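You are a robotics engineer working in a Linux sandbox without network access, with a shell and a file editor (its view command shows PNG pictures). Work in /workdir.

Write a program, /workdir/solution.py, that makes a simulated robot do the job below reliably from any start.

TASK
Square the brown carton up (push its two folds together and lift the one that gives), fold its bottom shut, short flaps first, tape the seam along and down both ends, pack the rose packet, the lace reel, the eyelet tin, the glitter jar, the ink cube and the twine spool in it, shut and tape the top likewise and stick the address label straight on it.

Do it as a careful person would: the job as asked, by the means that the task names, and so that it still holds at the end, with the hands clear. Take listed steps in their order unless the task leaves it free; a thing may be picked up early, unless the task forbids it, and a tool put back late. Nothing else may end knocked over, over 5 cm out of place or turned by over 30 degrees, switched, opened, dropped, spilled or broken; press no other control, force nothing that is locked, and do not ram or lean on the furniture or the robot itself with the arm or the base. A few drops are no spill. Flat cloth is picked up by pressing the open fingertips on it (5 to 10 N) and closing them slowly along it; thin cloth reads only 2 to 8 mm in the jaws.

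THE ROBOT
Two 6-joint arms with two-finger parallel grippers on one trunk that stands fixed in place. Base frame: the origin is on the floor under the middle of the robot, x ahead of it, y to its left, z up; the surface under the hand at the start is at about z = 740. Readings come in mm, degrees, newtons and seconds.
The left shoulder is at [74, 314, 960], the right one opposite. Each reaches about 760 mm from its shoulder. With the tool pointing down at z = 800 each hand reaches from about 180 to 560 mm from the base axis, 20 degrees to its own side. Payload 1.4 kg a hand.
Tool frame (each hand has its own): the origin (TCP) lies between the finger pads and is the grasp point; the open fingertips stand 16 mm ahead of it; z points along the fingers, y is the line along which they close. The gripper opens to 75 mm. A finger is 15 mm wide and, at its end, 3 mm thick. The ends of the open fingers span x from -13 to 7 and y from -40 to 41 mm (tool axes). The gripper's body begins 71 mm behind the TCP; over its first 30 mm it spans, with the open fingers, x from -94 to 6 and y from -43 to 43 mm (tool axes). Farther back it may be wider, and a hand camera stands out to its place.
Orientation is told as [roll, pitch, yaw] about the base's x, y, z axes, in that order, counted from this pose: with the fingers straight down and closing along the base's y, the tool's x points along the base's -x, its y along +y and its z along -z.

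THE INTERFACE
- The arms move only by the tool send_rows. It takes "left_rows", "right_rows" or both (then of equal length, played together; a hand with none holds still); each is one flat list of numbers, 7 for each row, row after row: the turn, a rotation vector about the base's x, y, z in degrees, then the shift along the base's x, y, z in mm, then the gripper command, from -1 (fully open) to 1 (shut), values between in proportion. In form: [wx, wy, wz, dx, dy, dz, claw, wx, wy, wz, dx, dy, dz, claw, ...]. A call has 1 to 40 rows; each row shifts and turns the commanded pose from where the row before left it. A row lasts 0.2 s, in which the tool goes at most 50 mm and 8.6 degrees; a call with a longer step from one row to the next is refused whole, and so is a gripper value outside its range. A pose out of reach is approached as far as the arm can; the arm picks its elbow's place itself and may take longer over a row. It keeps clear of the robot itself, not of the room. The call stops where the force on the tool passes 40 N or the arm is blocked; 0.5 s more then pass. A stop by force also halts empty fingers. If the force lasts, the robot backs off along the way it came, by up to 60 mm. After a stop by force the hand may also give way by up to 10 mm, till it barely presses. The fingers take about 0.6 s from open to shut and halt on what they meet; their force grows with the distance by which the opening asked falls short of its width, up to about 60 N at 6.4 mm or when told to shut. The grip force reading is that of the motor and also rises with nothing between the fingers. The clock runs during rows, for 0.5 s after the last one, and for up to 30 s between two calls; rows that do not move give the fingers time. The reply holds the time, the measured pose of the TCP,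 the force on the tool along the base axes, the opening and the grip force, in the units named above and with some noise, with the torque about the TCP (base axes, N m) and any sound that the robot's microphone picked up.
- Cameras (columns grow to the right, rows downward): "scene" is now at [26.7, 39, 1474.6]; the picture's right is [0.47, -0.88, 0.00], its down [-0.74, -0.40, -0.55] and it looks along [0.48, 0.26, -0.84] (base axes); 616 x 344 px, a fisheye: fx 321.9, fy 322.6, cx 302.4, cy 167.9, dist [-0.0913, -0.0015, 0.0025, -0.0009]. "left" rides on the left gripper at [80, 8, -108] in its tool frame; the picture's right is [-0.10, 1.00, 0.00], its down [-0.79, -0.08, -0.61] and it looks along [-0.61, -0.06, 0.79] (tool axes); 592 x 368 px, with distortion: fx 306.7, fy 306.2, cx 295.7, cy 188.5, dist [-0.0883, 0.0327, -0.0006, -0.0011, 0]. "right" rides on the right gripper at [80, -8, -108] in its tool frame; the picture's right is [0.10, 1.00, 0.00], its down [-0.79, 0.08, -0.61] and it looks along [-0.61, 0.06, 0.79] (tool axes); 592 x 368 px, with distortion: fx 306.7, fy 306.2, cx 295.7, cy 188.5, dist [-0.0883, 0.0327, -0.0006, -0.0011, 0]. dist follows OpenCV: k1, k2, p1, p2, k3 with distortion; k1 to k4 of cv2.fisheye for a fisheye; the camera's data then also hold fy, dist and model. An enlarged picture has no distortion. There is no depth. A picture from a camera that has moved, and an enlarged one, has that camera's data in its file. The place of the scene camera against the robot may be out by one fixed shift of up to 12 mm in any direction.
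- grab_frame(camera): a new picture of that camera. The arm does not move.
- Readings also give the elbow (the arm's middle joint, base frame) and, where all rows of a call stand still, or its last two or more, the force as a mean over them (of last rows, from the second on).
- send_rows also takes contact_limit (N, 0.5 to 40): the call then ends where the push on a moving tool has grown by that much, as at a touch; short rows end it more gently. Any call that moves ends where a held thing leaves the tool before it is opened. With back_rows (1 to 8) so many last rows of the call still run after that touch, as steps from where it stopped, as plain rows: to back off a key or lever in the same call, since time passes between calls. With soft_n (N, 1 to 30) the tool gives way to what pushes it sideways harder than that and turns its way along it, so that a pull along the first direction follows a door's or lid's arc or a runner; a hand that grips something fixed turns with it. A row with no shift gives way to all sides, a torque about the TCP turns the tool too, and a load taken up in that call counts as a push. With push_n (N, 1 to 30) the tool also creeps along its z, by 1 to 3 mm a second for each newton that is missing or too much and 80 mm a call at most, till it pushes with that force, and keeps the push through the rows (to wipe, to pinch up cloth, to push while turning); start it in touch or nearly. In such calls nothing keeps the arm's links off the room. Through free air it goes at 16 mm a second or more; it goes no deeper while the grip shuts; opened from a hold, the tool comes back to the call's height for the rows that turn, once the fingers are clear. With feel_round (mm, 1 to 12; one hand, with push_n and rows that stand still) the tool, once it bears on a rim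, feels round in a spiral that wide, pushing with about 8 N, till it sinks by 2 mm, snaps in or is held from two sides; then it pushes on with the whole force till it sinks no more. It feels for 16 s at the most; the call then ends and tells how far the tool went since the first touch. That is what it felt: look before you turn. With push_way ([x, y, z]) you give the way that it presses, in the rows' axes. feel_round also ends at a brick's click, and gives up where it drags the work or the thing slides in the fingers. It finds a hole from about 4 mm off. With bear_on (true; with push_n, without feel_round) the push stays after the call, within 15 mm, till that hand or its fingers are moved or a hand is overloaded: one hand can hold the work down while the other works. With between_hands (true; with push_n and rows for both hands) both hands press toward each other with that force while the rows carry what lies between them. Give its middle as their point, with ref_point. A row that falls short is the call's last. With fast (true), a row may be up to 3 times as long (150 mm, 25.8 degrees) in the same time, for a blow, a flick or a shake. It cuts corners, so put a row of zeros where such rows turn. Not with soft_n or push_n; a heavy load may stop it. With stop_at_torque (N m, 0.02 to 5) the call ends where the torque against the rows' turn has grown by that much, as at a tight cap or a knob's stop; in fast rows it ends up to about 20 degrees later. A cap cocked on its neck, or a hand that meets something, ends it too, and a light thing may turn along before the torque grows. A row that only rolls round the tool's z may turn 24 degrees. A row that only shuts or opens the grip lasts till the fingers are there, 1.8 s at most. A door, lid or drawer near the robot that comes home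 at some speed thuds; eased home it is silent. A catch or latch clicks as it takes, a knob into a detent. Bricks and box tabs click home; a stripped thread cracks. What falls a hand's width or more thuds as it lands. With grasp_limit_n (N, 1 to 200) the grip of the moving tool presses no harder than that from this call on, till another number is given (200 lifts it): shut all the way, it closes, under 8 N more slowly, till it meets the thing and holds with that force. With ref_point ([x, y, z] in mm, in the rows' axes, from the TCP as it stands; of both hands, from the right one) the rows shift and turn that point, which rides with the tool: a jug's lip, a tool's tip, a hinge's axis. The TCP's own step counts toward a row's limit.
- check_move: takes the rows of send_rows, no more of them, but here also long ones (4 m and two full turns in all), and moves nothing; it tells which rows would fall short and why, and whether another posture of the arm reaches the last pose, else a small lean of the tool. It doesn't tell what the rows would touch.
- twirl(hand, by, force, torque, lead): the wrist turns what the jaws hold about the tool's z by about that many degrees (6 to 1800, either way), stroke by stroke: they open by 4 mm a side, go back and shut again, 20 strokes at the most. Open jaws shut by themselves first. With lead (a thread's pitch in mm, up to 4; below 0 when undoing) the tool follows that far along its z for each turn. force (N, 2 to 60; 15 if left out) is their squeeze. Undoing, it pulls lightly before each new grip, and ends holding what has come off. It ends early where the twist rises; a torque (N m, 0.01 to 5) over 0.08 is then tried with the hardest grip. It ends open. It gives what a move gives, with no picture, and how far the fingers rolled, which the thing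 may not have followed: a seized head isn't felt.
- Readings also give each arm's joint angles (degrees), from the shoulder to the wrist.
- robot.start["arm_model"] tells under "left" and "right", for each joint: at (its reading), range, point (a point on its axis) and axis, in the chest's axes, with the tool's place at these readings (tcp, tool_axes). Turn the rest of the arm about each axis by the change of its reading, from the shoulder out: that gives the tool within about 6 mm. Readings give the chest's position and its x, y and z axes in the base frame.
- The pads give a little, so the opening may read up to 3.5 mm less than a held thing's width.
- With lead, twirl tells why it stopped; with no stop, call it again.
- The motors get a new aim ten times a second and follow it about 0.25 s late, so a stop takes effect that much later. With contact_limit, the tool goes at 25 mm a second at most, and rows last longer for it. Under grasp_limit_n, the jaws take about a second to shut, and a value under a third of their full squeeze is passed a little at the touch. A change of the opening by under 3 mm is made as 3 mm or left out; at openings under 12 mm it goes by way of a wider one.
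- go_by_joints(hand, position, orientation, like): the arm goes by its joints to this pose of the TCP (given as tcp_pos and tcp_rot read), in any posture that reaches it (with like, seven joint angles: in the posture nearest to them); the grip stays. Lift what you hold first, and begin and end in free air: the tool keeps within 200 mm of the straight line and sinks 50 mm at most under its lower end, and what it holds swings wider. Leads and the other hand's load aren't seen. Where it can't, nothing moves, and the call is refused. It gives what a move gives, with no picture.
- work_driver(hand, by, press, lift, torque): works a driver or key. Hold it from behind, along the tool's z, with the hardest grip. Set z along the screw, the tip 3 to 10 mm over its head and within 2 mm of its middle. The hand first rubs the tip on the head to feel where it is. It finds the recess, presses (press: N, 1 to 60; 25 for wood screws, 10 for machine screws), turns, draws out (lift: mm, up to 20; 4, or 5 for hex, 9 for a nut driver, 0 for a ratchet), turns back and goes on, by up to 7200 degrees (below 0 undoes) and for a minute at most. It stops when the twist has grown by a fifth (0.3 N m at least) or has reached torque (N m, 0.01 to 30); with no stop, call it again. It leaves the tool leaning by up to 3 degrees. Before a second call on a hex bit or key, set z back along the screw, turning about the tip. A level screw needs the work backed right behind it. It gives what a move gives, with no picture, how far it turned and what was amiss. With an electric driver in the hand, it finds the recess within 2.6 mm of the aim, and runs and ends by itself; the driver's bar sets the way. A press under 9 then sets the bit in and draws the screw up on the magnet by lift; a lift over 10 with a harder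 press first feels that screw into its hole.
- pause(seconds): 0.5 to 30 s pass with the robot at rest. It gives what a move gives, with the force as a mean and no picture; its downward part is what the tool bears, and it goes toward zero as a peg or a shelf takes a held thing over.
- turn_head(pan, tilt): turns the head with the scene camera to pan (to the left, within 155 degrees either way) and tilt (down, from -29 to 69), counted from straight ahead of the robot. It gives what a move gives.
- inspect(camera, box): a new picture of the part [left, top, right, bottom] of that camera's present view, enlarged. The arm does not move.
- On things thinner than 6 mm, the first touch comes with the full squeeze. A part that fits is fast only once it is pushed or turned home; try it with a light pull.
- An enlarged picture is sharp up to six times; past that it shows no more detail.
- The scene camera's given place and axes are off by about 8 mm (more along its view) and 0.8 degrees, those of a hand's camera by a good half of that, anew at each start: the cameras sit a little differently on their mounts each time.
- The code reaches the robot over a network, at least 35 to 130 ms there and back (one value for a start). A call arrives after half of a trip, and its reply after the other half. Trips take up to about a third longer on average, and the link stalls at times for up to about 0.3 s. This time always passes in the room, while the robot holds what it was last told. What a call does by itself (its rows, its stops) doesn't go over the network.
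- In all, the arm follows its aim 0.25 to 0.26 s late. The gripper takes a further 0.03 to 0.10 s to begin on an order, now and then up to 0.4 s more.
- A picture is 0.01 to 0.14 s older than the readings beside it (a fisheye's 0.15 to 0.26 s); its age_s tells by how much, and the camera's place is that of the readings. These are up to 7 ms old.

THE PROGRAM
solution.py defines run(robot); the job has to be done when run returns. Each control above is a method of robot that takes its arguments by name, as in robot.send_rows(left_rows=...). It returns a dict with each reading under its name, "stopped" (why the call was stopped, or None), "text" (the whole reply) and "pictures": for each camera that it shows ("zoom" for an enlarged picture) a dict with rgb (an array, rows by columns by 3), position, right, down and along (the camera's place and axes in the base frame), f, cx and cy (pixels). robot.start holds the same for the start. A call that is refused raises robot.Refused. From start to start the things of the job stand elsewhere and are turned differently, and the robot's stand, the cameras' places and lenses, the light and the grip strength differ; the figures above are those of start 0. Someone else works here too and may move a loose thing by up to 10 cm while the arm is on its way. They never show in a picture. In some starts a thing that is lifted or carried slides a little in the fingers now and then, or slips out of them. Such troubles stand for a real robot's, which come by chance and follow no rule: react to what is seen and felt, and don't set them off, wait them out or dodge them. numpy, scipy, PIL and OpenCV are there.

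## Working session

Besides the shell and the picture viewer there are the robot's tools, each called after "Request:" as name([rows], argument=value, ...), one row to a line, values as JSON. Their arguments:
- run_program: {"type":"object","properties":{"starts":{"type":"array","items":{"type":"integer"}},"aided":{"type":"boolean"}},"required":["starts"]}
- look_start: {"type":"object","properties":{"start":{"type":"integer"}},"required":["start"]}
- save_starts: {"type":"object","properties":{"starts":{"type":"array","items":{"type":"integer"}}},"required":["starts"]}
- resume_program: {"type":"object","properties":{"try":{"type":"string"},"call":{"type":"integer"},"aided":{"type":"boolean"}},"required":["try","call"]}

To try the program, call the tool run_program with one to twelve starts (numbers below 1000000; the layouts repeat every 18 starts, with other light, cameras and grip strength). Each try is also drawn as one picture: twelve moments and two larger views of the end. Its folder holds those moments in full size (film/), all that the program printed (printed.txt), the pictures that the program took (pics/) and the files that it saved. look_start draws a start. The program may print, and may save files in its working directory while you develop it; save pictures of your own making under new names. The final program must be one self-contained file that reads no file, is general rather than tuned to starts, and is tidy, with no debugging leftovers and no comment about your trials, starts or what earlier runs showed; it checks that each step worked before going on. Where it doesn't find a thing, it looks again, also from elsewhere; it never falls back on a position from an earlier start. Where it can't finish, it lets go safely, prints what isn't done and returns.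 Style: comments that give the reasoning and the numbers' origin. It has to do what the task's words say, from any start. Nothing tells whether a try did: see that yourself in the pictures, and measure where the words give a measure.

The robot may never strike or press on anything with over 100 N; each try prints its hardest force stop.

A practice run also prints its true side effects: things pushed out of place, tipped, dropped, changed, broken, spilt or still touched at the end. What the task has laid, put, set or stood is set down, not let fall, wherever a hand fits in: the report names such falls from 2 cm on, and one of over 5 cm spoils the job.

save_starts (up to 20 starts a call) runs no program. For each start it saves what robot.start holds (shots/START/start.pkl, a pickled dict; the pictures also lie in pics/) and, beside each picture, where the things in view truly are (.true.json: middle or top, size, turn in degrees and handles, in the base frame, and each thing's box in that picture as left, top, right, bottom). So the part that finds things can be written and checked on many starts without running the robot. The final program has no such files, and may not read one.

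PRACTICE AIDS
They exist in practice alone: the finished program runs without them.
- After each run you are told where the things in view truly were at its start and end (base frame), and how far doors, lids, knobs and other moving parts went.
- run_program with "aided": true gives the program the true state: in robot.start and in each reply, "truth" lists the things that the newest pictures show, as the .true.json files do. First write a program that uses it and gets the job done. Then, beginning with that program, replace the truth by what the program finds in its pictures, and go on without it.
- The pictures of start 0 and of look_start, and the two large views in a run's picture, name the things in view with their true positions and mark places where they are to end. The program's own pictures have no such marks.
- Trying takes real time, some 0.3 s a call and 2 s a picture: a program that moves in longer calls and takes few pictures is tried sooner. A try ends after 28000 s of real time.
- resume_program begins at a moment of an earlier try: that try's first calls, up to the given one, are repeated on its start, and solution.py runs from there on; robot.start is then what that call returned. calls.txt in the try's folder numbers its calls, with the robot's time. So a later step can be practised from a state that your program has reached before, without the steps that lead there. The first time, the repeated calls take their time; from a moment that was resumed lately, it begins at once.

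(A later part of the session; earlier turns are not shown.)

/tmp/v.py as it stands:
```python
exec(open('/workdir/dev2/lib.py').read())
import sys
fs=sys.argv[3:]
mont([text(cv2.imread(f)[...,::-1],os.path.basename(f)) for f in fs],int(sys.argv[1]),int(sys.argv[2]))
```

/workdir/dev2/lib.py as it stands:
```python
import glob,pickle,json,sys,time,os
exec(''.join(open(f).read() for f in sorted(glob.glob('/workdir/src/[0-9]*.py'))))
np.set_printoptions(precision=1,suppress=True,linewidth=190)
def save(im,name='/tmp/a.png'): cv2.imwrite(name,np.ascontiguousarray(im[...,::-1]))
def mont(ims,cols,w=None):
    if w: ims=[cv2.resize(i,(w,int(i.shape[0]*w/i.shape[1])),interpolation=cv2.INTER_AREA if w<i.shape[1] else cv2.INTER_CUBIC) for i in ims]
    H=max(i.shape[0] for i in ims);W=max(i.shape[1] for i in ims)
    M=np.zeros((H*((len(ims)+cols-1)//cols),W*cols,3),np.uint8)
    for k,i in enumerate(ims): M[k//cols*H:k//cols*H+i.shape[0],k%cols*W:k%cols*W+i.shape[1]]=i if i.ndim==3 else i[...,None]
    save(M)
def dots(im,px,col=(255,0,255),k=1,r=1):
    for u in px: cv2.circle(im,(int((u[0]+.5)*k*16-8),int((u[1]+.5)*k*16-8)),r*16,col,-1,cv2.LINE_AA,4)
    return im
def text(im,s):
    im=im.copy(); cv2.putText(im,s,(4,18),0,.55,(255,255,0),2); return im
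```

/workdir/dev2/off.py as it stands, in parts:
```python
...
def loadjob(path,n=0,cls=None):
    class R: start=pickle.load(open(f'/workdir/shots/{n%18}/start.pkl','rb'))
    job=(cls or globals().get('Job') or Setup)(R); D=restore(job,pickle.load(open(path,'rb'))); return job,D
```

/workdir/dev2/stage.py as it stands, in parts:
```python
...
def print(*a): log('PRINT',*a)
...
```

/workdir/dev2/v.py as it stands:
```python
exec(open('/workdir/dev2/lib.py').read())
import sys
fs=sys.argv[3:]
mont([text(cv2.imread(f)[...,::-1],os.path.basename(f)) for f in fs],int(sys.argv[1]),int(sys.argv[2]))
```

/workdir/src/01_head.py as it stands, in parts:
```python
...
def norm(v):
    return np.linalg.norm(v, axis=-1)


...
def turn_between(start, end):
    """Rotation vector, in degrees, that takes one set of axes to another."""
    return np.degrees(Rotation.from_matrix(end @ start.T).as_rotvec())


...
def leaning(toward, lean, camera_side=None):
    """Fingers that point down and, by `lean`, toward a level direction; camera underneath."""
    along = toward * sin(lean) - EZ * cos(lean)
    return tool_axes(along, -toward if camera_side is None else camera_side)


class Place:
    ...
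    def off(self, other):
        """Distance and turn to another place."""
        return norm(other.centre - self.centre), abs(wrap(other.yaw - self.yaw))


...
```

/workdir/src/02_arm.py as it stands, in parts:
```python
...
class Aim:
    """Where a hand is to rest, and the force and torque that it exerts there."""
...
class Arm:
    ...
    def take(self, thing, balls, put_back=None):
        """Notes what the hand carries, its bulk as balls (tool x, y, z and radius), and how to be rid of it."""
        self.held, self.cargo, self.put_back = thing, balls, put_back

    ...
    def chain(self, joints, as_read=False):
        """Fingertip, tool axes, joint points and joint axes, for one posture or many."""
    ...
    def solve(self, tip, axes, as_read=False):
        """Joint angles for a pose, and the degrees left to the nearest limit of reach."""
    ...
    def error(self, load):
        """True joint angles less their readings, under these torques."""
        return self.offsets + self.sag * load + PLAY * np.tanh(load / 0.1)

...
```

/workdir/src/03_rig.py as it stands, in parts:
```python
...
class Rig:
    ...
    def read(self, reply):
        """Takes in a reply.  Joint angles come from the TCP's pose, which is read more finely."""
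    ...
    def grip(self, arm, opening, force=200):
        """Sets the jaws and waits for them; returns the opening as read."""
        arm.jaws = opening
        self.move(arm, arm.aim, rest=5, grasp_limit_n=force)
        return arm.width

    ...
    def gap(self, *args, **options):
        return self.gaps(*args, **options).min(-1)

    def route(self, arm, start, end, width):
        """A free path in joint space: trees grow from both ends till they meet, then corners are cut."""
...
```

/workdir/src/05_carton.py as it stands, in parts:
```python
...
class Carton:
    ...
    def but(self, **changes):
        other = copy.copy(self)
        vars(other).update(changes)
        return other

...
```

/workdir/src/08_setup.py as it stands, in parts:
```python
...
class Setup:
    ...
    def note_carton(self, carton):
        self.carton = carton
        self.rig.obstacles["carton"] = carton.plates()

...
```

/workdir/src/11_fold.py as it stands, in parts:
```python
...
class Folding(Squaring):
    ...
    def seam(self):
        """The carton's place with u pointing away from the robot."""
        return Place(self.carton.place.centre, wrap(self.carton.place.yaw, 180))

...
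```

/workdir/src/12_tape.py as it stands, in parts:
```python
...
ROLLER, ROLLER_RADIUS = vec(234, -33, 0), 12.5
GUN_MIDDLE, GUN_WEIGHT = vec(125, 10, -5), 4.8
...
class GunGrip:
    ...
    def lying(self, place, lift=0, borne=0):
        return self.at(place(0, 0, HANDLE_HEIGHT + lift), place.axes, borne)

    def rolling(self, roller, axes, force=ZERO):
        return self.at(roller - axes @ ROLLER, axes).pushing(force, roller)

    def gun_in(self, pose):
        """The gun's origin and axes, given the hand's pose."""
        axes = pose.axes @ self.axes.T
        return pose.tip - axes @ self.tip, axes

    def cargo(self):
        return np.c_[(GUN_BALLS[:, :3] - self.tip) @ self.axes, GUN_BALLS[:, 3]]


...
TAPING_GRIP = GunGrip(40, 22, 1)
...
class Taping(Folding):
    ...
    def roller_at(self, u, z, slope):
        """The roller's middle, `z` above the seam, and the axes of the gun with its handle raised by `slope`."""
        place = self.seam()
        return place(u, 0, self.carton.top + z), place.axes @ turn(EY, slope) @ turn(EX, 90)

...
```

```bash
cd /workdir; dev2/lg 096_start27 | tail -30; ls runs/096_start27 | tail -40; tail -30 runs/096_start27/calls.txt | cut -c1-200
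```

```text
  see 261 [402.7 -34.4] -90.3 corner 89.1 [92.  91.9] [-2.8  2. ]  score 0.97 off 1 0
  see 272 [394.9 -42.8] 0.2 corner 87.7 [92.1 91.9] [0.1 1.2]  score 0.87 off 2 0
 ok bring 273 t573
  still tape gun True score 0.72 off 2 0
  see 290 [394.9 -43.4] 0.1 corner 87.9 [92.5 92. ] [0.5 0.9]  score 0.67 off 1 0
  @ longs 295 t628 [375.0, -134.0, 876.0] -1.0 90 fbf=90.4 bbf=90.4 rbf=96 lbf=96.2 rw=87.7 lw=87.7 | l [-0.3  7.3 -1.1] F[ 0.  6. 14.] w0.0 | r [ 0.9 -7.1 -1.7] F[-0. -5. 12.] w0.0
  see 301 [395.8 -44.1] 0.0 corner 87.3 [92.5 92. ] [51.5 52.8]  score 0.81 off 1 0
  @ longs 305 t654 [375.0, -134.0, 876.0] -1.0 90 bbf=90.4 rbf=96 lbf=96.2 fbf=51.3 lw=87.7 | l [ 1.1  4.4 -0.6] F[-2.  2. 10.] w0.0
  @ longs 308 t663 [375.0, -134.0, 876.0] -1.0 90 bbf=90.4 fbf=90.4 rbf=96 lbf=96.2 lw=87.7 | l [ 1.1  3.8 -0.6] F[-2.  2.  9.] w0.0 | r [ 1.2 -2.2 -1.5] F[ 0.  0. 10.] w0.0
  @ astride 312 t673 [375.0, -134.0, 876.0] -1.0 90 fbf=90.4 lbf=96.2 lw=87.7 bbf=90.4 rbf=96 | l [ 3.3 -0.1  1.8] F[-1.  2. 16.] w75.0 | r [ 1.1 -1.9 -1.5] F[-0. -0.  9.] w0.0
  still tape gun True score 0.73 off 3 0
  @ half 344 t727 [375.0, -136.0, 876.0] -1.0 90 lbf=96.2 lw=87.7 bbf=90.4 fbf=90.4 rbf=96 | l [3.6 0.  1.8] F[-1. -0. 19.] w75.0 | r [ 4.4 -3.6 -6.7] F[ 4. -1.  3.] w21.8
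  @ near 377 t784 [375.0, -133.0, 876.0] -1.0 90 bbf=90.4 lbf=96.2 fbf=90.4 lw=87.8 rbf=96 | l [ 0.9 -0.1  1.4] F[ 4. -1. 16.] w0.0 | r [ 3.7  6.2 19.1] F[-7.  0. -1.] w22.1
  @ taped 386 t799 [375.0, -133.0, 876.0] -1.0 90 bbf=90.4 lbf=96.2 fbf=90.3 rbf=96 lw=87.8 | l [ 1.2  1.  -2.1] F[-1.  1. -2.] w0.0 | r [ 2.8 -2.2 -1.8] F[ 0.  0. -4.] w21.8
   ! stopped 387 stopped in row 30 (right hand): the held thing left the tool; the commanded pose is now the measured
PRINT At 806 s: the right arm was stopped on its way.
 line 2251, in tape_shut  line 2203, in lay_gun  line 580, in travel
  @ trouble 388 t806 [375.0, -133.0, 876.0] -1.0 90 bbf=90.4 lbf=96.2 fbf=90.3 rbf=96 lw=87.8 | l [0. 0. 0.] F[ 0. -1. -1.] w0.0 | r [0. 0. 0.] F[1. 0. 1.] w0.0
PRINT At 825 s: the tape gun is not to be seen.
 line 2236, in tape_shut  line 2213, in lay_gun_ready  line 1447, in look_for
  @ trouble 405 t825 [375.0, -133.0, 876.0] -1.0 90
  File "solution.py", line 2773, in attempt
  File "solution.py", line 1285, in attempt
  File "solution.py", line 2236, in tape_shut
  File "solution.py", line 2213, in lay_gun_ready
  File "solution.py", line 1447, in look_for
<run_path>.Trouble: the tape gun is not to be seen
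  @ fail 407 t855 [375.0, -133.0, 876.0] -1.0 90
== fail call 407 t855
real 1165
m189_push.png
m191_push.png
m194_push.png
m199_push.png
m201_push.png
m203_push.png
m205_push.png
m207_push.png
m209_push.png
m211_push.png
m213_push.png
m219_bent.png
m223_alone.png
m226_held.png
m229_freed.png
m234_seen.png
m240_pinched.png
m247_seen.png
m249_seen.png
m251_seen.png
m256_shorts.png
m262_seen.png
m273_seen.png
m291_seen.png
m295_longs.png
m302_seen.png
m305_longs.png
m308_longs.png
m312_astride.png
m344_half.png
m377_near.png
m386_taped.png
m388_trouble.png
m405_trouble.png
m407_fail.png
out.txt
pics
printed.txt
solution.py
survey.pkl
378 786.3 s send_rows
379 788.0 s send_rows
380 789.9 s send_rows
381 790.9 s send_rows
382 792.5 s send_rows
383 794.6 s send_rows
384 797.8 s send_rows
385 799.2 s send_rows
386 799.3 s grab_frame
387 806.3 s send_rows
388 806.4 s grab_frame
389 809.0 s pause
390 813.0 s send_rows
391 816.2 s send_rows
392 820.4 s send_rows
393 821.2 s go_by_joints
394 823.8 s send_rows
395 824.6 s go_by_joints
396 824.7 s inspect
397 828.8 s inspect
398 828.9 s inspect
399 829.0 s inspect
400 829.0 s inspect
401 829.1 s inspect
402 829.2 s inspect
403 829.3 s inspect
404 829.4 s inspect
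405 852.8 s grab_frame
406 855.4 s pause
407 855.5 s grab_frame
```

```bash
cd /workdir; dev2/lg 096_start28 | tail -40
```

```text
== square call 260 t498
  see 261 [403.2 -41.2] -90.5 corner 90.3 [0.3 0.8] [0.  0.1]  score 0.88 off 0 0
 ok bring 262 t498
  see 263 [403.3 -41.3] -90.4 corner 90.2 [0.3 0.8] [0.  0.2]  score 0.88 off 0 0
  @ shorts 269 t530 [326.0, -28.0, 876.0] -87.0 90 rbf=160 lbf=160.1 rw=90.1 lw=90.1 | l [ 1.6 -0.2  1.3] F[-1. -2.  1.] w0.0 | r [ 0.9 -0.5  2.1] F[-1.  2.  1.] w0.0
 ok fold_shorts 271 t534
  see 274 [402.7 -41.7] -90.4 corner 90.2 [92. 92.] [-1.7  0.5]  score 0.86 off 1 0
  see 286 [395.3 -40.2] 0.4 corner 88.9 [92.  92.1] [1.  0.2]  score 0.79 off 5 0
 ok bring 287 t576
  still tape gun True score 0.75 off 6 1
  see 307 [395.2 -40.3] 0.3 corner 88.7 [92.1 92.1] [1.2 0.1]  score 0.62 off 0 0
  @ longs 312 t634 [409.0, -108.0, 876.0] 4.0 90 bbf=90.4 fbf=90.4 rbf=97.4 lbf=97.5 rw=87.7 lw=87.7 | l [-1.6  6.2 -0.1] F[-2.  5. 12.] w0.0 | r [ 1.9 -6.4 -0.3] F[ 1. -4. 14.] w0.0
  see 318 [397.1 -38.4] 0.3 corner 87.0 [92.1 92.1] [51.2 51.6]  score 0.76 off 3 0
  @ longs 322 t660 [409.0, -108.0, 876.0] 4.0 90 bbf=90.4 rbf=97.4 lbf=97.5 fbf=51.3 rw=87.7 lw=87.7 | l [0.3 2.6 0.5] F[-3.  1.  8.] w0.0
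  @ longs 325 t668 [409.0, -109.0, 876.0] 4.0 90 bbf=90.4 fbf=90.4 rbf=97.4 lbf=97.5 rw=87.7 lw=87.7 | l [0.4 2.4 0.4] F[-1.  1.  8.] w0.0 | r [ 0.4 -2.2  0.3] F[-2. -2.  8.] w0.0
  @ astride 329 t678 [409.0, -108.0, 876.0] 4.0 90 fbf=90.4 lbf=97.5 lw=87.7 bbf=90.4 rbf=97.4 rw=87.7 | l [ 1.8 -0.2  2.2] F[-1.  1. 12.] w74.9 | r [ 0.5 -2.   0.4] F[-2. -1.  8.] w0.0
  still tape gun True score 0.76 off 2 0
  @ half 360 t732 [409.0, -108.0, 876.0] 4.0 90 lbf=97.5 lw=87.7 bbf=90.5 fbf=90.4 rbf=97.4 | l [2.2 0.3 2.3] F[-2. -0. 18.] w74.9 | r [ 7.  -2.9 -2.5] F[4. 0. 4.] w21.8
  @ near 393 t789 [411.0, -107.0, 876.0] 4.0 90 bbf=90.5 lbf=97.5 fbf=90.4 lw=87.8 rbf=97.3 | l [ 1.  -0.3  1.1] F[ 4. -2. 15.] w0.0 | r [ 5.9 -1.7  4.2] F[-8.  1.  1.] w22.1
  @ taped 402 t804 [411.0, -106.0, 876.0] 4.0 90 bbf=90.5 lbf=97.5 fbf=90.4 rbf=97.3 lw=87.8 | l [-1.4  2.9 -0.1] F[-0. -1. -2.] w0.0 | r [ 0.  -2.3 -2.1] F[ 1. -0. -7.] w21.8
   ! stopped 403 stopped in row 34 (right hand): the held thing left the tool; the commanded pose is now the measured
PRINT At 812 s: the right arm was stopped on its way.
 line 2251, in tape_shut  line 2203, in lay_gun  line 580, in travel
  @ trouble 404 t812 [411.0, -106.0, 876.0] 4.0 90 bbf=90.5 lbf=97.5 fbf=90.4 rbf=97.3 lw=87.8 | l [0. 0. 0.] F[ 0. -0. -2.] w0.0 | r [0. 0. 0.] F[ 2. -2. -1.] w0.0
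  see 421 [397.8 -37.4] 0.9 corner 87.1 [92.1 92.1] [82.5 86.7]  score 0.90 off 1 1
  @ longs 425 t870 [411.0, -111.0, 876.0] 4.0 90 bbf=90.5 rbf=97.3 fbf=90.4 lbf=97.5 rw=87.8 lw=87.8 | l [1.2 2.2 0.6] F[ 3.  2. 11.] w0.0
  @ longs 428 t878 [411.0, -110.0, 876.0] 4.0 90 fbf=90.4 bbf=90.4 rbf=97.3 lbf=97.5 rw=87.8 lw=87.8 | l [1.1 2.6 0.4] F[ 0.  3. 11.] w0.0 | r [ 1.2 -5.8 -0.5] F[ 2. -6. 13.] w0.0
  @ astride 432 t888 [411.0, -106.0, 876.0] 4.0 90 fbf=90.4 lbf=97.5 lw=87.8 bbf=90.4 rbf=97.3 rw=87.8 | l [0.1 0.2 2. ] F[-1.  3. 13.] w75.0 | r [ 1.3 -2.4 -0.2] F[-1. -2. 11.] w0.0
PRINT At 891 s: the right hand cannot reach [ 431. -361.  889.].
 line 2248, in tape_shut  line 2184, in take_gun  line 566, in travel
  @ trouble 435 t891 [411.0, -108.0, 876.0] 4.0 90 lbf=97.5 lw=87.8 bbf=90.4 fbf=90.4 rbf=97.3 | l [ 0.8 -0.8  2.3] F[-1.  1. 13.] w75.0 | r [-1.8 -0.2  0.4] F[-6.  1. -2.] w0.0
  File "solution.py", line 2773, in attempt
  File "solution.py", line 1285, in attempt
  File "solution.py", line 2248, in tape_shut
  File "solution.py", line 2184, in take_gun
  File "solution.py", line 566, in travel
<run_path>.Trouble: the right hand cannot reach [ 431. -361.  889.]
  @ fail 441 t908 [411.0, -108.0, 876.0] 4.0 90
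== fail call 441 t908
real 1244
```

```bash
cd /workdir; python3 dev2/v.py 2 800 runs/096_start27/m386_taped.png runs/096_start27/m388_trouble.png runs/096_start27/m405_trouble.png runs/096_start28/m404_trouble.png; ls runs/096_start27 | head -60 | tr '\n' ' '; ls runs/096_start27/film
```

```text
c233.pkl c233.png c246.pkl c246.png c248.pkl c248.png c250.pkl c250.png c261.pkl c261.png c272.pkl c272.png c290.pkl c290.png c301.pkl c301.png calls.txt film film.png k_fail.pkl k_find.pkl k_room.pkl k_square.pkl m169_pinned.png m177_lifted.png m186_stop.png m189_push.png m191_push.png m194_push.png m199_push.png m201_push.png m203_push.png m205_push.png m207_push.png m209_push.png m211_push.png m213_push.png m219_bent.png m223_alone.png m226_held.png m229_freed.png m234_seen.png m240_pinched.png m247_seen.png m249_seen.png m251_seen.png m256_shorts.png m262_seen.png m273_seen.png m291_seen.png m295_longs.png m302_seen.png m305_longs.png m308_longs.png m312_astride.png m344_half.png m377_near.png m386_taped.png m388_trouble.png m405_trouble.png 00_0s.png
01_76s.png
02_183s.png
03_317s.png
04_409s.png
05_445s.png
06_497s.png
07_603s.png
08_673s.png
09_767s.png
10_806s.png
11_855s.png
```

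View /tmp/a.png

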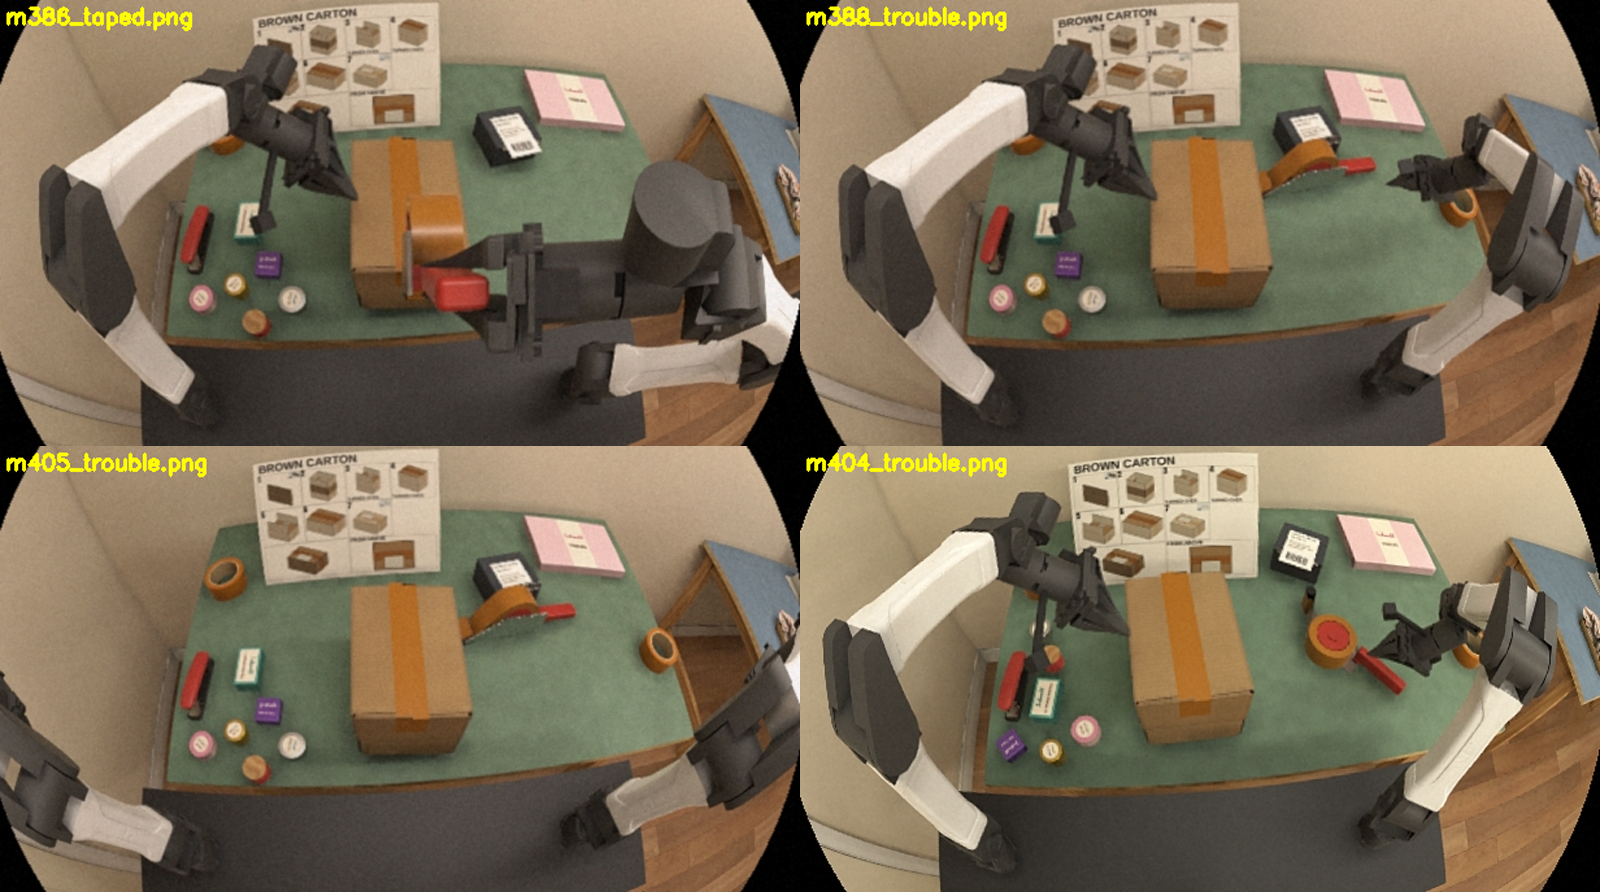

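```bash
cd /workdir; cat dev2/off.py; cat dev2/spy.py; cat dev2/s1.py; cat runs/096_start27/printed.txt | tail -5; ls runs/096_start27/pics | tail -12
```

```text
exec(open('/workdir/dev2/lib.py').read())
_src=open('/workdir/dev2/spy.py').read().replace("_out = open('out.txt', 'w')","_out=sys.stdout"); exec(_src)
def load(path,n=0):
    class R: start=pickle.load(open(f'/workdir/shots/{n%18}/start.pkl','rb'))
    rig=Rig(R); eyes=(Eyes if 'Eyes' in globals() else Cameras)(rig)
    D=thaw(pickle.load(open(path,'rb')),{'left':rig.left,'right':rig.right,'@rig':rig,'@eyes':eyes,'@spy':R})
    return rig,eyes,D
def ring(place):
    o,n=flat_outline(); return place.centre+((o+n*25)*[1,1,0]+TABLE*EZ)@place.axes.T
NAMES=['rose packet','lace reel','eyelet tin','glitter jar','ink cube','twine spool']
def truth_map(t,place):
    "maps true xy/yaw into my frame, given the carton in both"
    d=place.yaw-t['yaw']; return lambda o,key='centre': Place(place.centre+turn(EZ,d)@(at_height(np.ravel(o[key]),0)-at_height(t['centre'],0)),o.get('yaw',0)+d)
def loadjob(path,n=0,cls=None):
    class R: start=pickle.load(open(f'/workdir/shots/{n%18}/start.pkl','rb'))
    job=(cls or globals().get('Job') or Setup)(R); D=restore(job,pickle.load(open(path,'rb'))); return job,D


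# ---- dev harness
import pickle, builtins, time, base64, traceback, json
np.set_printoptions(precision=1, suppress=True, linewidth=200)
_out = open('out.txt', 'w')
def log(*a): builtins.print(*a, file=_out, flush=True)
class Spy:
    def __init__(s, robot, n=0):
        s.robot, s.n, s.start, s.Refused = robot, n, robot.start, robot.Refused
        s.truth, s.clock, s.now = {}, robot.start.get('clock', 0), {}; s.note(robot.start)
    def note(s, r):
        if r.get('truth'):
            s.now = {t['name']: t for t in r['truth']}; s.truth.update(s.now)
        s.clock = r.get('clock', s.clock)
        for l in r.get('text', '').split('\n'):
            if 'out of reach' in l: log('   !', s.n, l[:160])
        if r.get('stopped'): log('   ! stopped', s.n, str(r['stopped'])[:100])
    def __getattr__(s, name):
        f = getattr(s.robot, name)
        def call(**k):
            s.n += 1; r = f(**k); s.note(r); return r
        return call
def freeze(o):
    if isinstance(o, Spy): return ('@spy',)
    if isinstance(o, Arm): return ('@arm', o.name)
    if isinstance(o, Rig): return ('@rig',)
    if type(o).__name__ in ('Cameras', 'Eyes', 'TrueEyes'): return ('@eyes',)
    if isinstance(o, functools.partial): return None
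    if isinstance(o, dict): return ('@dict', [(freeze(k), freeze(v)) for k, v in o.items()])
    if isinstance(o, (list, tuple)): return ('@list' if isinstance(o, list) else '@tuple', [freeze(v) for v in o])
    if hasattr(o, '__dict__') and type(o).__name__ in globals(): return ('@obj', type(o).__name__, freeze(vars(o)))
    return o
def thaw(o, refs):
    if not isinstance(o, tuple): return o
    if o[0] == '@dict': return {thaw(k, refs): thaw(v, refs) for k, v in o[1]}
    if o[0] == '@list': return [thaw(v, refs) for v in o[1]]
    if o[0] == '@tuple': return tuple(thaw(v, refs) for v in o[1])
    if o[0] == '@obj':
        x = object.__new__(globals()[o[1]]); vars(x).update(thaw(o[2], refs)); return x
    return refs[o[-1]]
def restore(job, frozen):
    rig=job.rig; D=thaw(frozen,{'left':rig.left,'right':rig.right,'@rig':rig,'@eyes':job.eyes,'@spy':rig.robot})
    fresh={t.name:t for t in things_of_the_job()}
    for t in D['job']['items']+[D['job']['gun'],D['job']['label']]: p=t.place; vars(t).update(vars(fresh[t.name])); t.place=p
    vars(job).update(D['job']); vars(rig).update(D['rig']); vars(job.eyes).update(D['eyes'])
    for a,v in zip(rig.arms,D['arms']): vars(a).update(v)
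    return D
NAMES=['find','room','square','bottom','over','spool','packet','jar','cube','tin','reel','top','gun','label']
def show(j):
    j.rig.park(); c=j.carton; v=j.eyes.take(around=[c.place(a,b,z) for a in(-170,170) for b in(-130,130) for z in (TABLE,c.top)]); cv2.imwrite(f'z{j.rig.robot.n:03d}.png',v.rgb[...,::-1])
def run(robot):
    play(robot,lambda j:[(n,lambda j,f=f:f()) for n,(_,f) in zip(NAMES,j.steps())]+[('show',show)]+MORE)
MORE=[]
437_zoom.json
437_zoom.png
438_zoom.json
438_zoom.png
439_zoom.json
439_zoom.png
440_zoom.json
440_zoom.png
441_scene.json
441_scene.png
443_scene.json
443_scene.png
```

```bash
cd /workdir; cat dev2/lib.py; cat > /tmp/g1.py <<'E'
import sys
exec(open('/workdir/dev2/off.py').read())
for n,row in ((27,30),(28,34),(18,0),(20,0),(25,0)):
    j,D=loadjob(f'/workdir/runs/096_start{n}/k_'+('fail' if row else 'bottom')+'.pkl',n)
    rig=j.rig; arm=j.right; grip=TAPING_GRIP
    j.note_carton(j.carton.but(long=(90,90),short=(92,92)))
    rig.obstacles['tape gun']=[]
    aim=grip.rolling(*j.roller_at(-165,40,62)); q=arm.solve(aim.tip,aim.axes)[0]
    arm.aim=aim; arm.reading=q; arm.reading=q-arm.error(arm.load); arm.width=22; arm.take(j.gun,grip.cargo())
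    la=Aim(j.seam()(-40,72,j.carton.top+63),leaning(-j.seam().v,46,-j.seam().u)); j.left.aim=la; j.left.reading=j.left.solve(la.tip,la.axes)[0]; j.left.width=0
    end=grip.lying(j.gun_rest,60,1); qe=arm.solve(end.tip,end.axes)[0]
    print(n,'rest',j.gun_rest.centre,j.gun_rest.yaw,'label',j.label.place.centre,'q',q,qe)
    corners=rig.route(arm,arm.joints,qe,22); P=[]
    for a,b in zip(corners,corners[1:]):
        tips,axes=arm.chain(np.linspace(a,b,9))[:2]
        swing=max(norm(turn_between(axes[i],axes[i+1])) for i in range(8))
        count=1+int(8*max(norm(np.diff(tips,axis=0)).max()/38,swing/7)); P+=list(np.linspace(a,b,count+1)[1:])
    print(' corners',len(corners),'rows',len(P))
    for i,p in enumerate(P):
        if row or i%4==0:
            O,G=grip.gun_in(Aim(*arm.chain(p)[:2])); print('  ',i+1,p.round(),'handle',O.round(),'mid',(O+G@GUN_MIDDLE).round(),'roller',(O+G@ROLLER).round(),'up',G[:,2].round(1),'gap %.0f'%rig.gap(arm,p,22),'<<<'*(i+1==row))
E
python3 /tmp/g1.py
```

```text
import glob,pickle,json,sys,time,os
exec(''.join(open(f).read() for f in sorted(glob.glob('/workdir/src/[0-9]*.py'))))
np.set_printoptions(precision=1,suppress=True,linewidth=190)
def save(im,name='/tmp/a.png'): cv2.imwrite(name,np.ascontiguousarray(im[...,::-1]))
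def mont(ims,cols,w=None):
    if w: ims=[cv2.resize(i,(w,int(i.shape[0]*w/i.shape[1])),interpolation=cv2.INTER_AREA if w<i.shape[1] else cv2.INTER_CUBIC) for i in ims]
    H=max(i.shape[0] for i in ims);W=max(i.shape[1] for i in ims)
    M=np.zeros((H*((len(ims)+cols-1)//cols),W*cols,3),np.uint8)
    for k,i in enumerate(ims): M[k//cols*H:k//cols*H+i.shape[0],k%cols*W:k%cols*W+i.shape[1]]=i if i.ndim==3 else i[...,None]
    save(M)
def dots(im,px,col=(255,0,255),k=1,r=1):
    for u in px: cv2.circle(im,(int((u[0]+.5)*k*16-8),int((u[1]+.5)*k*16-8)),r*16,col,-1,cv2.LINE_AA,4)
    return im
def text(im,s):
    im=im.copy(); cv2.putText(im,s,(4,18),0,.55,(255,255,0),2); return im
27 rest [ 325. -440.    0.] 65.0 label [ 624. -306.    0.] q [ 61.6 -42.6 119.1  33.9  73.1 -35.2] [-39.6  24.  120.9  41.4  69.3  74.4]
 corners 4 rows 34
   1 [ 59. -41. 118.  34.  73. -31.] handle [ 166.  -46. 1192.] mid [ 226.  -46. 1081.] roller [231. -52. 964.] up [-0.1 -1.   0. ] gap 22 
   2 [ 55. -40. 117.  35.  74. -27.] handle [ 182.  -48. 1192.] mid [ 234.  -53. 1077.] roller [230. -58. 960.] up [-0.2 -1.   0. ] gap 19 
   3 [ 52. -38. 116.  36.  74. -23.] handle [ 199.  -52. 1192.] mid [ 242.  -59. 1074.] roller [229. -63. 958.] up [-0.2 -1.   0. ] gap 16 
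   4 [ 49. -37. 114.  36.  74. -19.] handle [ 215.  -57. 1192.] mid [ 249.  -66. 1071.] roller [228. -66. 956.] up [-0.3 -0.9  0. ] gap 15 
   5 [ 46. -35. 113.  37.  74. -15.] handle [ 231.  -62. 1191.] mid [ 256.  -72. 1069.] roller [227. -68. 955.] up [-0.4 -0.9  0. ] gap 15 
   6 [ 43. -34. 112.  37.  75. -11.] handle [ 247.  -69. 1191.] mid [ 263.  -78. 1067.] roller [227. -69. 956.] up [-0.5 -0.9  0. ] gap 14 
   7 [ 40. -32. 111.  38.  75.  -7.] handle [ 263.  -76. 1191.] mid [ 270.  -83. 1066.] roller [228. -69. 957.] up [-0.5 -0.8  0.1] gap 14 
   8 [ 37. -31. 110.  39.  75.  -3.] handle [ 279.  -85. 1190.] mid [ 277.  -89. 1065.] roller [230. -68. 959.] up [-0.6 -0.8  0.1] gap 14 
   9 [ 34. -29. 108.  39.  75.   1.] handle [ 294.  -94. 1189.] mid [ 285.  -94. 1064.] roller [233. -66. 963.] up [-0.7 -0.7  0.1] gap 14 
   10 [ 31. -28. 107.  40.  76.   5.] handle [ 309. -105. 1189.] mid [ 293. -100. 1064.] roller [238. -63. 967.] up [-0.7 -0.7  0.1] gap 14 
   11 [ 28. -26. 106.  40.  76.   9.] handle [ 323. -116. 1188.] mid [ 301. -105. 1065.] roller [245. -60. 972.] up [-0.8 -0.6  0.1] gap 15 
   12 [ 24. -24. 105.  41.  76.  13.] handle [ 339. -130. 1183.] mid [ 311. -112. 1062.] roller [253. -59. 974.] up [-0.8 -0.5  0.2] gap 13 
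   13 [ 21. -23. 105.  41.  75.  17.] handle [ 355. -145. 1178.] mid [ 321. -120. 1060.] roller [264. -59. 977.] up [-0.9 -0.5  0.2] gap 14 
   14 [ 17. -21. 104.  41.  75.  20.] handle [ 369. -161. 1173.] mid [ 331. -128. 1057.] roller [276. -59. 981.] up [-0.9 -0.4  0.2] gap 16 
   15 [ 13. -19. 103.  42.  75.  24.] handle [ 383. -179. 1167.] mid [ 342. -137. 1056.] roller [290. -60. 985.] up [-0.9 -0.3  0.3] gap 20 
   16 [ 10. -17. 103.  42.  74.  28.] handle [ 395. -197. 1161.] mid [ 353. -147. 1054.] roller [305. -62. 990.] up [-0.9 -0.2  0.3] gap 24 
   17 [  6. -16. 102.  42.  74.  31.] handle [ 406. -217. 1156.] mid [ 364. -158. 1053.] roller [322. -66. 995.] up [-0.9 -0.2  0.3] gap 28 
   18 [  3. -14. 101.  43.  74.  35.] handle [ 416. -238. 1150.] mid [ 376. -170. 1052.] roller [ 340.  -71. 1001.] up [-0.9 -0.1  0.4] gap 33 
   19 [ -1. -12. 101.  43.  73.  39.] handle [ 425. -259. 1144.] mid [ 388. -183. 1051.] roller [ 359.  -78. 1007.] up [-0.9 -0.   0.4] gap 39 
   20 [ -5. -11. 100.  44.  73.  42.] handle [ 432. -282. 1137.] mid [ 399. -197. 1051.] roller [ 380.  -88. 1013.] up [-0.9  0.   0.4] gap 44 
   21 [-8. -9. 99. 44. 73. 46.] handle [ 438. -305. 1131.] mid [ 411. -213. 1050.] roller [ 401. -101. 1019.] up [-0.9  0.1  0.5] gap 49 
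   22 [-12.  -7.  98.  44.  72.  50.] handle [ 442. -329. 1124.] mid [ 422. -230. 1050.] roller [ 423. -116. 1025.] up [-0.8  0.2  0.5] gap 55 
   23 [-16.  -5.  98.  45.  72.  53.] handle [ 445. -354. 1118.] mid [ 432. -249. 1049.] roller [ 444. -134. 1030.] up [-0.8  0.2  0.6] gap 61 
   24 [-19.  -4.  97.  45.  72.  57.] handle [ 446. -379. 1111.] mid [ 442. -270. 1049.] roller [ 466. -155. 1036.] up [-0.8  0.3  0.6] gap 71 
   25 [-21.  -1.  99.  45.  71.  59.] handle [ 445. -392. 1078.] mid [ 443. -280. 1022.] roller [ 472. -167. 1013.] up [-0.7  0.3  0.7] gap 54 
   26 [-23.   2. 102.  44.  71.  60.] handle [ 441. -405. 1046.] mid [ 441. -289.  996.] roller [ 476. -178.  991.] up [-0.6  0.3  0.7] gap 43 
   27 [-25.   5. 104.  44.  71.  62.] handle [ 434. -416. 1014.] mid [ 437. -298.  971.] roller [ 478. -188.  969.] up [-0.6  0.3  0.8] gap 36 
   28 [-27.   7. 107.  44.  71.  64.] handle [ 424. -425.  983.] mid [ 432. -306.  946.] roller [ 479. -198.  947.] up [-0.5  0.3  0.8] gap 38 
   29 [-29.  10. 109.  43.  70.  66.] handle [ 412. -433.  954.] mid [ 424. -312.  923.] roller [ 478. -208.  925.] up [-0.4  0.2  0.9] gap 43 
   30 [-31.  13. 111.  43.  70.  67.] handle [ 398. -439.  925.] mid [ 415. -317.  900.] roller [ 476. -217.  905.] up [-0.3  0.2  0.9] gap 22 <<<
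   31 [-33.  16. 114.  43.  70.  69.] handle [ 382. -443.  899.] mid [ 405. -321.  879.] roller [ 472. -225.  885.] up [-0.2  0.2  1. ] gap 3 
   32 [-36.  19. 116.  42.  70.  71.] handle [ 364. -444.  873.] mid [ 394. -323.  859.] roller [ 467. -232.  865.] up [-0.2  0.1  1. ] gap -15 
   33 [-38.  21. 118.  42.  69.  73.] handle [ 345. -443.  850.] mid [ 382. -323.  841.] roller [ 461. -237.  847.] up [-0.1  0.1  1. ] gap -32 
   34 [-40.  24. 121.  41.  69.  74.] handle [ 325. -440.  829.] mid [ 369. -322.  824.] roller [ 454. -242.  829.] up [ 0. -0.  1.] gap -47 
28 rest [ 325. -440.    0.] 65.0 label [ 668. -341.    0.] q [ 59.5 -40.9 117.6  34.3  70.1 -35.8] [-39.6  23.8 120.5  42.4  69.7  74.4]
 corners 4 rows 34
   1 [ 56. -40. 116.  35.  70. -32.] handle [ 168.  -43. 1191.] mid [ 228.  -42. 1081.] roller [232. -48. 964.] up [-0.1 -1.   0. ] gap 22 
   2 [ 53. -38. 115.  35.  71. -28.] handle [ 184.  -46. 1191.] mid [ 236.  -50. 1077.] roller [232. -55. 960.] up [-0.1 -1.   0. ] gap 18 
   3 [ 50. -37. 114.  36.  71. -24.] handle [ 201.  -50. 1191.] mid [ 244.  -57. 1074.] roller [231. -60. 957.] up [-0.2 -1.   0. ] gap 16 
   4 [ 47. -35. 113.  37.  72. -19.] handle [ 217.  -55. 1191.] mid [ 251.  -64. 1071.] roller [230. -64. 955.] up [-0.3 -0.9  0. ] gap 15 
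   5 [ 44. -34. 112.  37.  72. -15.] handle [ 233.  -61. 1191.] mid [ 258.  -70. 1068.] roller [229. -67. 955.] up [-0.4 -0.9  0. ] gap 15 
   6 [ 41. -32. 111.  38.  72. -11.] handle [ 249.  -68. 1191.] mid [ 265.  -77. 1066.] roller [229. -68. 955.] up [-0.5 -0.9  0. ] gap 15 
   7 [ 38. -31. 110.  39.  73.  -7.] handle [ 265.  -76. 1190.] mid [ 272.  -83. 1065.] roller [230. -68. 957.] up [-0.5 -0.8  0.1] gap 15 
   8 [ 35. -29. 108.  39.  73.  -3.] handle [ 280.  -85. 1190.] mid [ 279.  -89. 1064.] roller [231. -67. 959.] up [-0.6 -0.8  0.1] gap 15 
   9 [ 32. -28. 107.  40.  73.   1.] handle [ 296.  -95. 1189.] mid [ 286.  -94. 1064.] roller [235. -66. 963.] up [-0.7 -0.7  0.1] gap 15 
   10 [ 29. -27. 106.  40.  74.   5.] handle [ 310. -106. 1188.] mid [ 294. -100. 1064.] roller [239. -63. 967.] up [-0.7 -0.7  0.1] gap 15 
   11 [ 26. -25. 105.  41.  74.   9.] handle [ 325. -118. 1188.] mid [ 302. -106. 1065.] roller [246. -61. 972.] up [-0.8 -0.6  0.1] gap 16 
   12 [ 23. -24. 104.  41.  74.  13.] handle [ 340. -131. 1183.] mid [ 311. -113. 1062.] roller [254. -60. 975.] up [-0.8 -0.5  0.2] gap 14 
   13 [ 20. -22. 104.  42.  74.  16.] handle [ 354. -146. 1178.] mid [ 321. -121. 1060.] roller [263. -60. 978.] up [-0.9 -0.5  0.2] gap 14 
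   14 [ 16. -20. 103.  42.  73.  20.] handle [ 367. -161. 1173.] mid [ 330. -129. 1058.] roller [274. -60. 981.] up [-0.9 -0.4  0.2] gap 17 
   15 [ 13. -19. 102.  42.  73.  23.] handle [ 380. -178. 1168.] mid [ 340. -137. 1056.] roller [287. -61. 985.] up [-0.9 -0.3  0.2] gap 20 
   16 [ 10. -17. 102.  43.  73.  27.] handle [ 392. -195. 1163.] mid [ 350. -147. 1055.] roller [301. -63. 990.] up [-0.9 -0.3  0.3] gap 24 
   17 [  6. -16. 101.  43.  73.  30.] handle [ 402. -214. 1158.] mid [ 361. -157. 1054.] roller [316. -66. 995.] up [-0.9 -0.2  0.3] gap 28 
   18 [  3. -14. 101.  43.  73.  33.] handle [ 412. -233. 1152.] mid [ 371. -168. 1053.] roller [ 333.  -70. 1000.] up [-0.9 -0.1  0.3] gap 33 
   19 [ -0. -12. 100.  44.  72.  37.] handle [ 420. -253. 1147.] mid [ 382. -180. 1053.] roller [ 351.  -77. 1006.] up [-0.9 -0.1  0.4] gap 38 
   20 [ -4. -11.  99.  44.  72.  40.] handle [ 428. -274. 1141.] mid [ 393. -193. 1052.] roller [ 370.  -85. 1012.] up [-0.9  0.   0.4] gap 43 
   21 [-7. -9. 99. 45. 72. 44.] handle [ 433. -296. 1135.] mid [ 403. -207. 1052.] roller [ 389.  -96. 1018.] up [-0.9  0.1  0.5] gap 49 
   22 [-11.  -8.  98.  45.  72.  47.] handle [ 438. -318. 1129.] mid [ 414. -223. 1051.] roller [ 409. -109. 1023.] up [-0.9  0.1  0.5] gap 54 
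   23 [-14.  -6.  98.  45.  72.  51.] handle [ 441. -341. 1122.] mid [ 424. -239. 1051.] roller [ 430. -124. 1029.] up [-0.8  0.2  0.5] gap 60 
   24 [-16.  -3. 100.  45.  71.  53.] handle [ 443. -357. 1092.] mid [ 427. -251. 1027.] roller [ 438. -135. 1010.] up [-0.8  0.2  0.6] gap 43 
   25 [-19.  -1. 102.  45.  71.  55.] handle [ 441. -372. 1062.] mid [ 428. -262. 1003.] roller [ 446. -147.  991.] up [-0.7  0.2  0.7] gap 30 
   26 [-21.   2. 104.  45.  71.  57.] handle [ 437. -386. 1032.] mid [ 427. -272.  980.] roller [ 452. -158.  973.] up [-0.6  0.2  0.7] gap 22 
   27 [-23.   5. 106.  44.  71.  59.] handle [ 430. -400. 1002.] mid [ 424. -282.  958.] roller [ 457. -170.  954.] up [-0.6  0.2  0.8] gap 21 
   28 [-26.   8. 108.  44.  71.  62.] handle [ 421. -411.  974.] mid [ 420. -292.  936.] roller [ 460. -181.  936.] up [-0.5  0.2  0.8] gap 27 
   29 [-28.  10. 110.  44.  71.  64.] handle [ 409. -421.  946.] mid [ 414. -300.  915.] roller [ 462. -193.  917.] up [-0.4  0.2  0.9] gap 36 
   30 [-30.  13. 112.  43.  70.  66.] handle [ 395. -429.  920.] mid [ 407. -307.  895.] roller [ 463. -204.  899.] up [-0.3  0.2  0.9] gap 17 
   31 [-33.  16. 114.  43.  70.  68.] handle [ 380. -435.  895.] mid [ 399. -313.  875.] roller [ 463. -214.  881.] up [-0.2  0.1  1. ] gap -1 
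   32 [-35.  18. 116.  43.  70.  70.] handle [ 362. -439.  871.] mid [ 390. -317.  857.] roller [ 461. -224.  863.] up [-0.2  0.1  1. ] gap -17 
   33 [-37.  21. 118.  43.  70.  72.] handle [ 344. -441.  849.] mid [ 380. -321.  840.] roller [ 458. -234.  846.] up [-0.1  0.1  1. ] gap -33 
   34 [-40.  24. 121.  42.  70.  74.] handle [ 325. -440.  829.] mid [ 369. -322.  824.] roller [ 454. -242.  829.] up [-0. -0.  1.] gap -47 <<<
18 rest [ 295. -410.    0.] 65.0 label [ 636.  -189.5    0. ] q [ 67.1 -34.5 116.   28.6  78.4 -33. ] [-38.7  16.1 131.5  38.7  69.4  75.3]
 corners 4 rows 35
   1 [ 64. -34. 115.  29.  79. -29.] handle [ 169.   -7. 1192.] mid [ 229.   -7. 1082.] roller [233. -12. 965.] up [-0.1 -1.  -0. ] gap 23 
   5 [ 52. -31. 111.  33.  80. -12.] handle [ 233.  -32. 1195.] mid [ 259.  -39. 1072.] roller [232. -33. 958.] up [-0.4 -0.9  0. ] gap 16 
   9 [ 40. -27. 107.  36.  82.   5.] handle [ 291.  -71. 1197.] mid [ 286.  -67. 1072.] roller [238. -34. 970.] up [-0.7 -0.7  0. ] gap 19 
   13 [ 26. -23. 106.  38.  80.  20.] handle [ 349. -128. 1182.] mid [ 321. -101. 1063.] roller [269. -38. 979.] up [-0.9 -0.5  0.1] gap 16 
   17 [ 11. -20. 104.  40.  79.  34.] handle [ 392. -200. 1168.] mid [ 359. -141. 1062.] roller [ 322.  -48. 1001.] up [-1.  -0.2  0.3] gap 35 
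   21 [ -3. -16. 102.  42.  78.  49.] handle [ 417. -284. 1152.] mid [ 398. -194. 1067.] roller [ 393.  -82. 1031.] up [-0.9  0.1  0.4] gap 62 
   25 [-14.  -8. 109.  42.  75.  58.] handle [ 424. -348. 1062.] mid [ 412. -241.  998.] roller [ 431. -126.  982.] up [-0.7  0.3  0.6] gap 30 
   29 [-24.   2. 118.  40.  73.  65.] handle [ 393. -394.  954.] mid [ 395. -274.  915.] roller [ 439. -166.  913.] up [-0.4  0.2  0.9] gap 35 
   33 [-34.  11. 127.  39.  71.  72.] handle [ 332. -413.  864.] mid [ 360. -291.  849.] roller [ 432. -199.  854.] up [-0.1  0.1  1. ] gap -25 
20 rest [ 325. -440.    0.] 65.0 label [ 748.5 -222.     0. ] q [ 57.8 -43.4 118.6  35.7  68.9 -36.3] [-39.6  24.2 120.7  41.9  69.6  74.4]
 corners 4 rows 34
   1 [ 55. -42. 117.  36.  69. -32.] handle [ 166.  -54. 1192.] mid [ 226.  -54. 1081.] roller [231. -59. 964.] up [-0.1 -1.   0. ] gap 23 
   5 [ 43. -36. 113.  38.  71. -16.] handle [ 230.  -70. 1192.] mid [ 255.  -79. 1069.] roller [226. -76. 956.] up [-0.4 -0.9  0. ] gap 17 
   9 [ 31. -30. 108.  41.  72.   1.] handle [ 292. -102. 1191.] mid [ 282. -102. 1066.] roller [230. -73. 964.] up [-0.7 -0.7  0.1] gap 18 
   13 [ 19. -23. 105.  42.  73.  16.] handle [ 351. -151. 1176.] mid [ 316. -126. 1058.] roller [258. -65. 976.] up [-0.9 -0.5  0.2] gap 14 
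   17 [  5. -16. 103.  43.  72.  30.] handle [ 401. -218. 1147.] mid [ 357. -161. 1045.] roller [311. -69. 987.] up [-0.9 -0.2  0.3] gap 21 
   21 [ -8.  -8. 101.  44.  71.  44.] handle [ 433. -301. 1115.] mid [ 399. -210. 1034.] roller [ 384.  -98. 1003.] up [-0.9  0.1  0.5] gap 34 
   25 [-22.  -1.  99.  45.  71.  58.] handle [ 441. -392. 1080.] mid [ 438. -280. 1024.] roller [ 466. -166. 1016.] up [-0.7  0.3  0.7] gap 54 
   29 [-30.  10. 109.  44.  70.  65.] handle [ 410. -433.  955.] mid [ 422. -312.  925.] roller [ 476. -208.  928.] up [-0.4  0.2  0.9] gap 39 
   33 [-38.  21. 118.  42.  70.  73.] handle [ 345. -443.  851.] mid [ 381. -323.  841.] roller [ 461. -237.  847.] up [-0.1  0.1  1. ] gap -31 
25 rest [ 295. -410.    0.] 65.0 label [ 588.  -295.5    0. ] q [ 66.5 -34.9 117.2  27.4  76.3 -34. ] [-38.7  17.  131.9  37.3  68.8  75.2]
 corners 4 rows 34
   1 [ 64. -34. 116.  28.  77. -30.] handle [ 169.   -5. 1192.] mid [ 229.   -3. 1082.] roller [233.  -8. 965.] up [-0.1 -1.  -0. ] gap 22 
   5 [ 52. -31. 112.  31.  78. -13.] handle [ 234.  -29. 1194.] mid [ 260.  -36. 1072.] roller [233. -30. 958.] up [-0.4 -0.9  0. ] gap 15 
   9 [ 40. -27. 108.  34.  80.   4.] handle [ 294.  -67. 1197.] mid [ 288.  -64. 1071.] roller [239. -32. 969.] up [-0.7 -0.7  0. ] gap 18 
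   13 [ 24. -23. 106.  37.  79.  20.] handle [ 355. -128. 1181.] mid [ 326. -100. 1062.] roller [272. -36. 980.] up [-0.9 -0.5  0.2] gap 16 
   17 [  9. -19. 105.  39.  77.  35.] handle [ 401. -206. 1165.] mid [ 366. -144. 1062.] roller [ 330.  -49. 1004.] up [-0.9 -0.1  0.3] gap 37 
   21 [ -5. -13. 105.  40.  76.  49.] handle [ 426. -289. 1125.] mid [ 402. -197. 1043.] roller [ 396.  -85. 1010.] up [-0.9  0.1  0.5] gap 43 
   25 [-15.  -4. 113.  39.  74.  57.] handle [ 421. -349. 1018.] mid [ 403. -239.  960.] roller [ 419. -124.  946.] up [-0.7  0.2  0.7] gap 17 
   29 [-26.   5. 122.  38.  72.  65.] handle [ 379. -394.  922.] mid [ 382. -273.  890.] roller [ 429. -165.  890.] up [-0.4  0.2  0.9] gap 11 
   33 [-36.  15. 130.  37.  69.  73.] handle [ 313. -411.  844.] mid [ 348. -291.  835.] roller [ 426. -203.  840.] up [-0.1  0.1  1. ] gap -38 
```

```bash
cd /workdir; ls runs/096_start28/film; python3 dev2/v.py 2 800 runs/096_start27/film/10_806s.png runs/096_start27/film/11_855s.png runs/096_start28/film/1*.png; grep -l "left the tool" runs/*/out.txt; grep -H "left the tool" runs/*/out.txt | cut -c1-150
```

```text
00_0s.png
01_103s.png
02_238s.png
03_395s.png
04_421s.png
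05_499s.png
06_576s.png
07_678s.png
08_772s.png
09_859s.png
10_878s.png
11_908s.png
runs/092_start58/out.txt
runs/094_start58/out.txt
runs/095_start58/out.txt
runs/096_start27/out.txt
runs/096_start28/out.txt
runs/092_start58/out.txt:   ! stopped 327 stopped in row 6 (right hand): the held thing left the tool; the commanded pose is now the measured 
runs/094_start58/out.txt:   ! stopped 100 stopped in row 1 (right hand): the held thing left the tool; the commanded pose is now the measured 
runs/095_start58/out.txt:   ! stopped 84 stopped in row 7 (right hand): the held thing left the tool; the commanded pose is now the measured 
runs/096_start27/out.txt:   ! stopped 387 stopped in row 30 (right hand): the held thing left the tool; the commanded pose is now the measured
runs/096_start28/out.txt:   ! stopped 403 stopped in row 34 (right hand): the held thing left the tool; the commanded pose is now the measured
```

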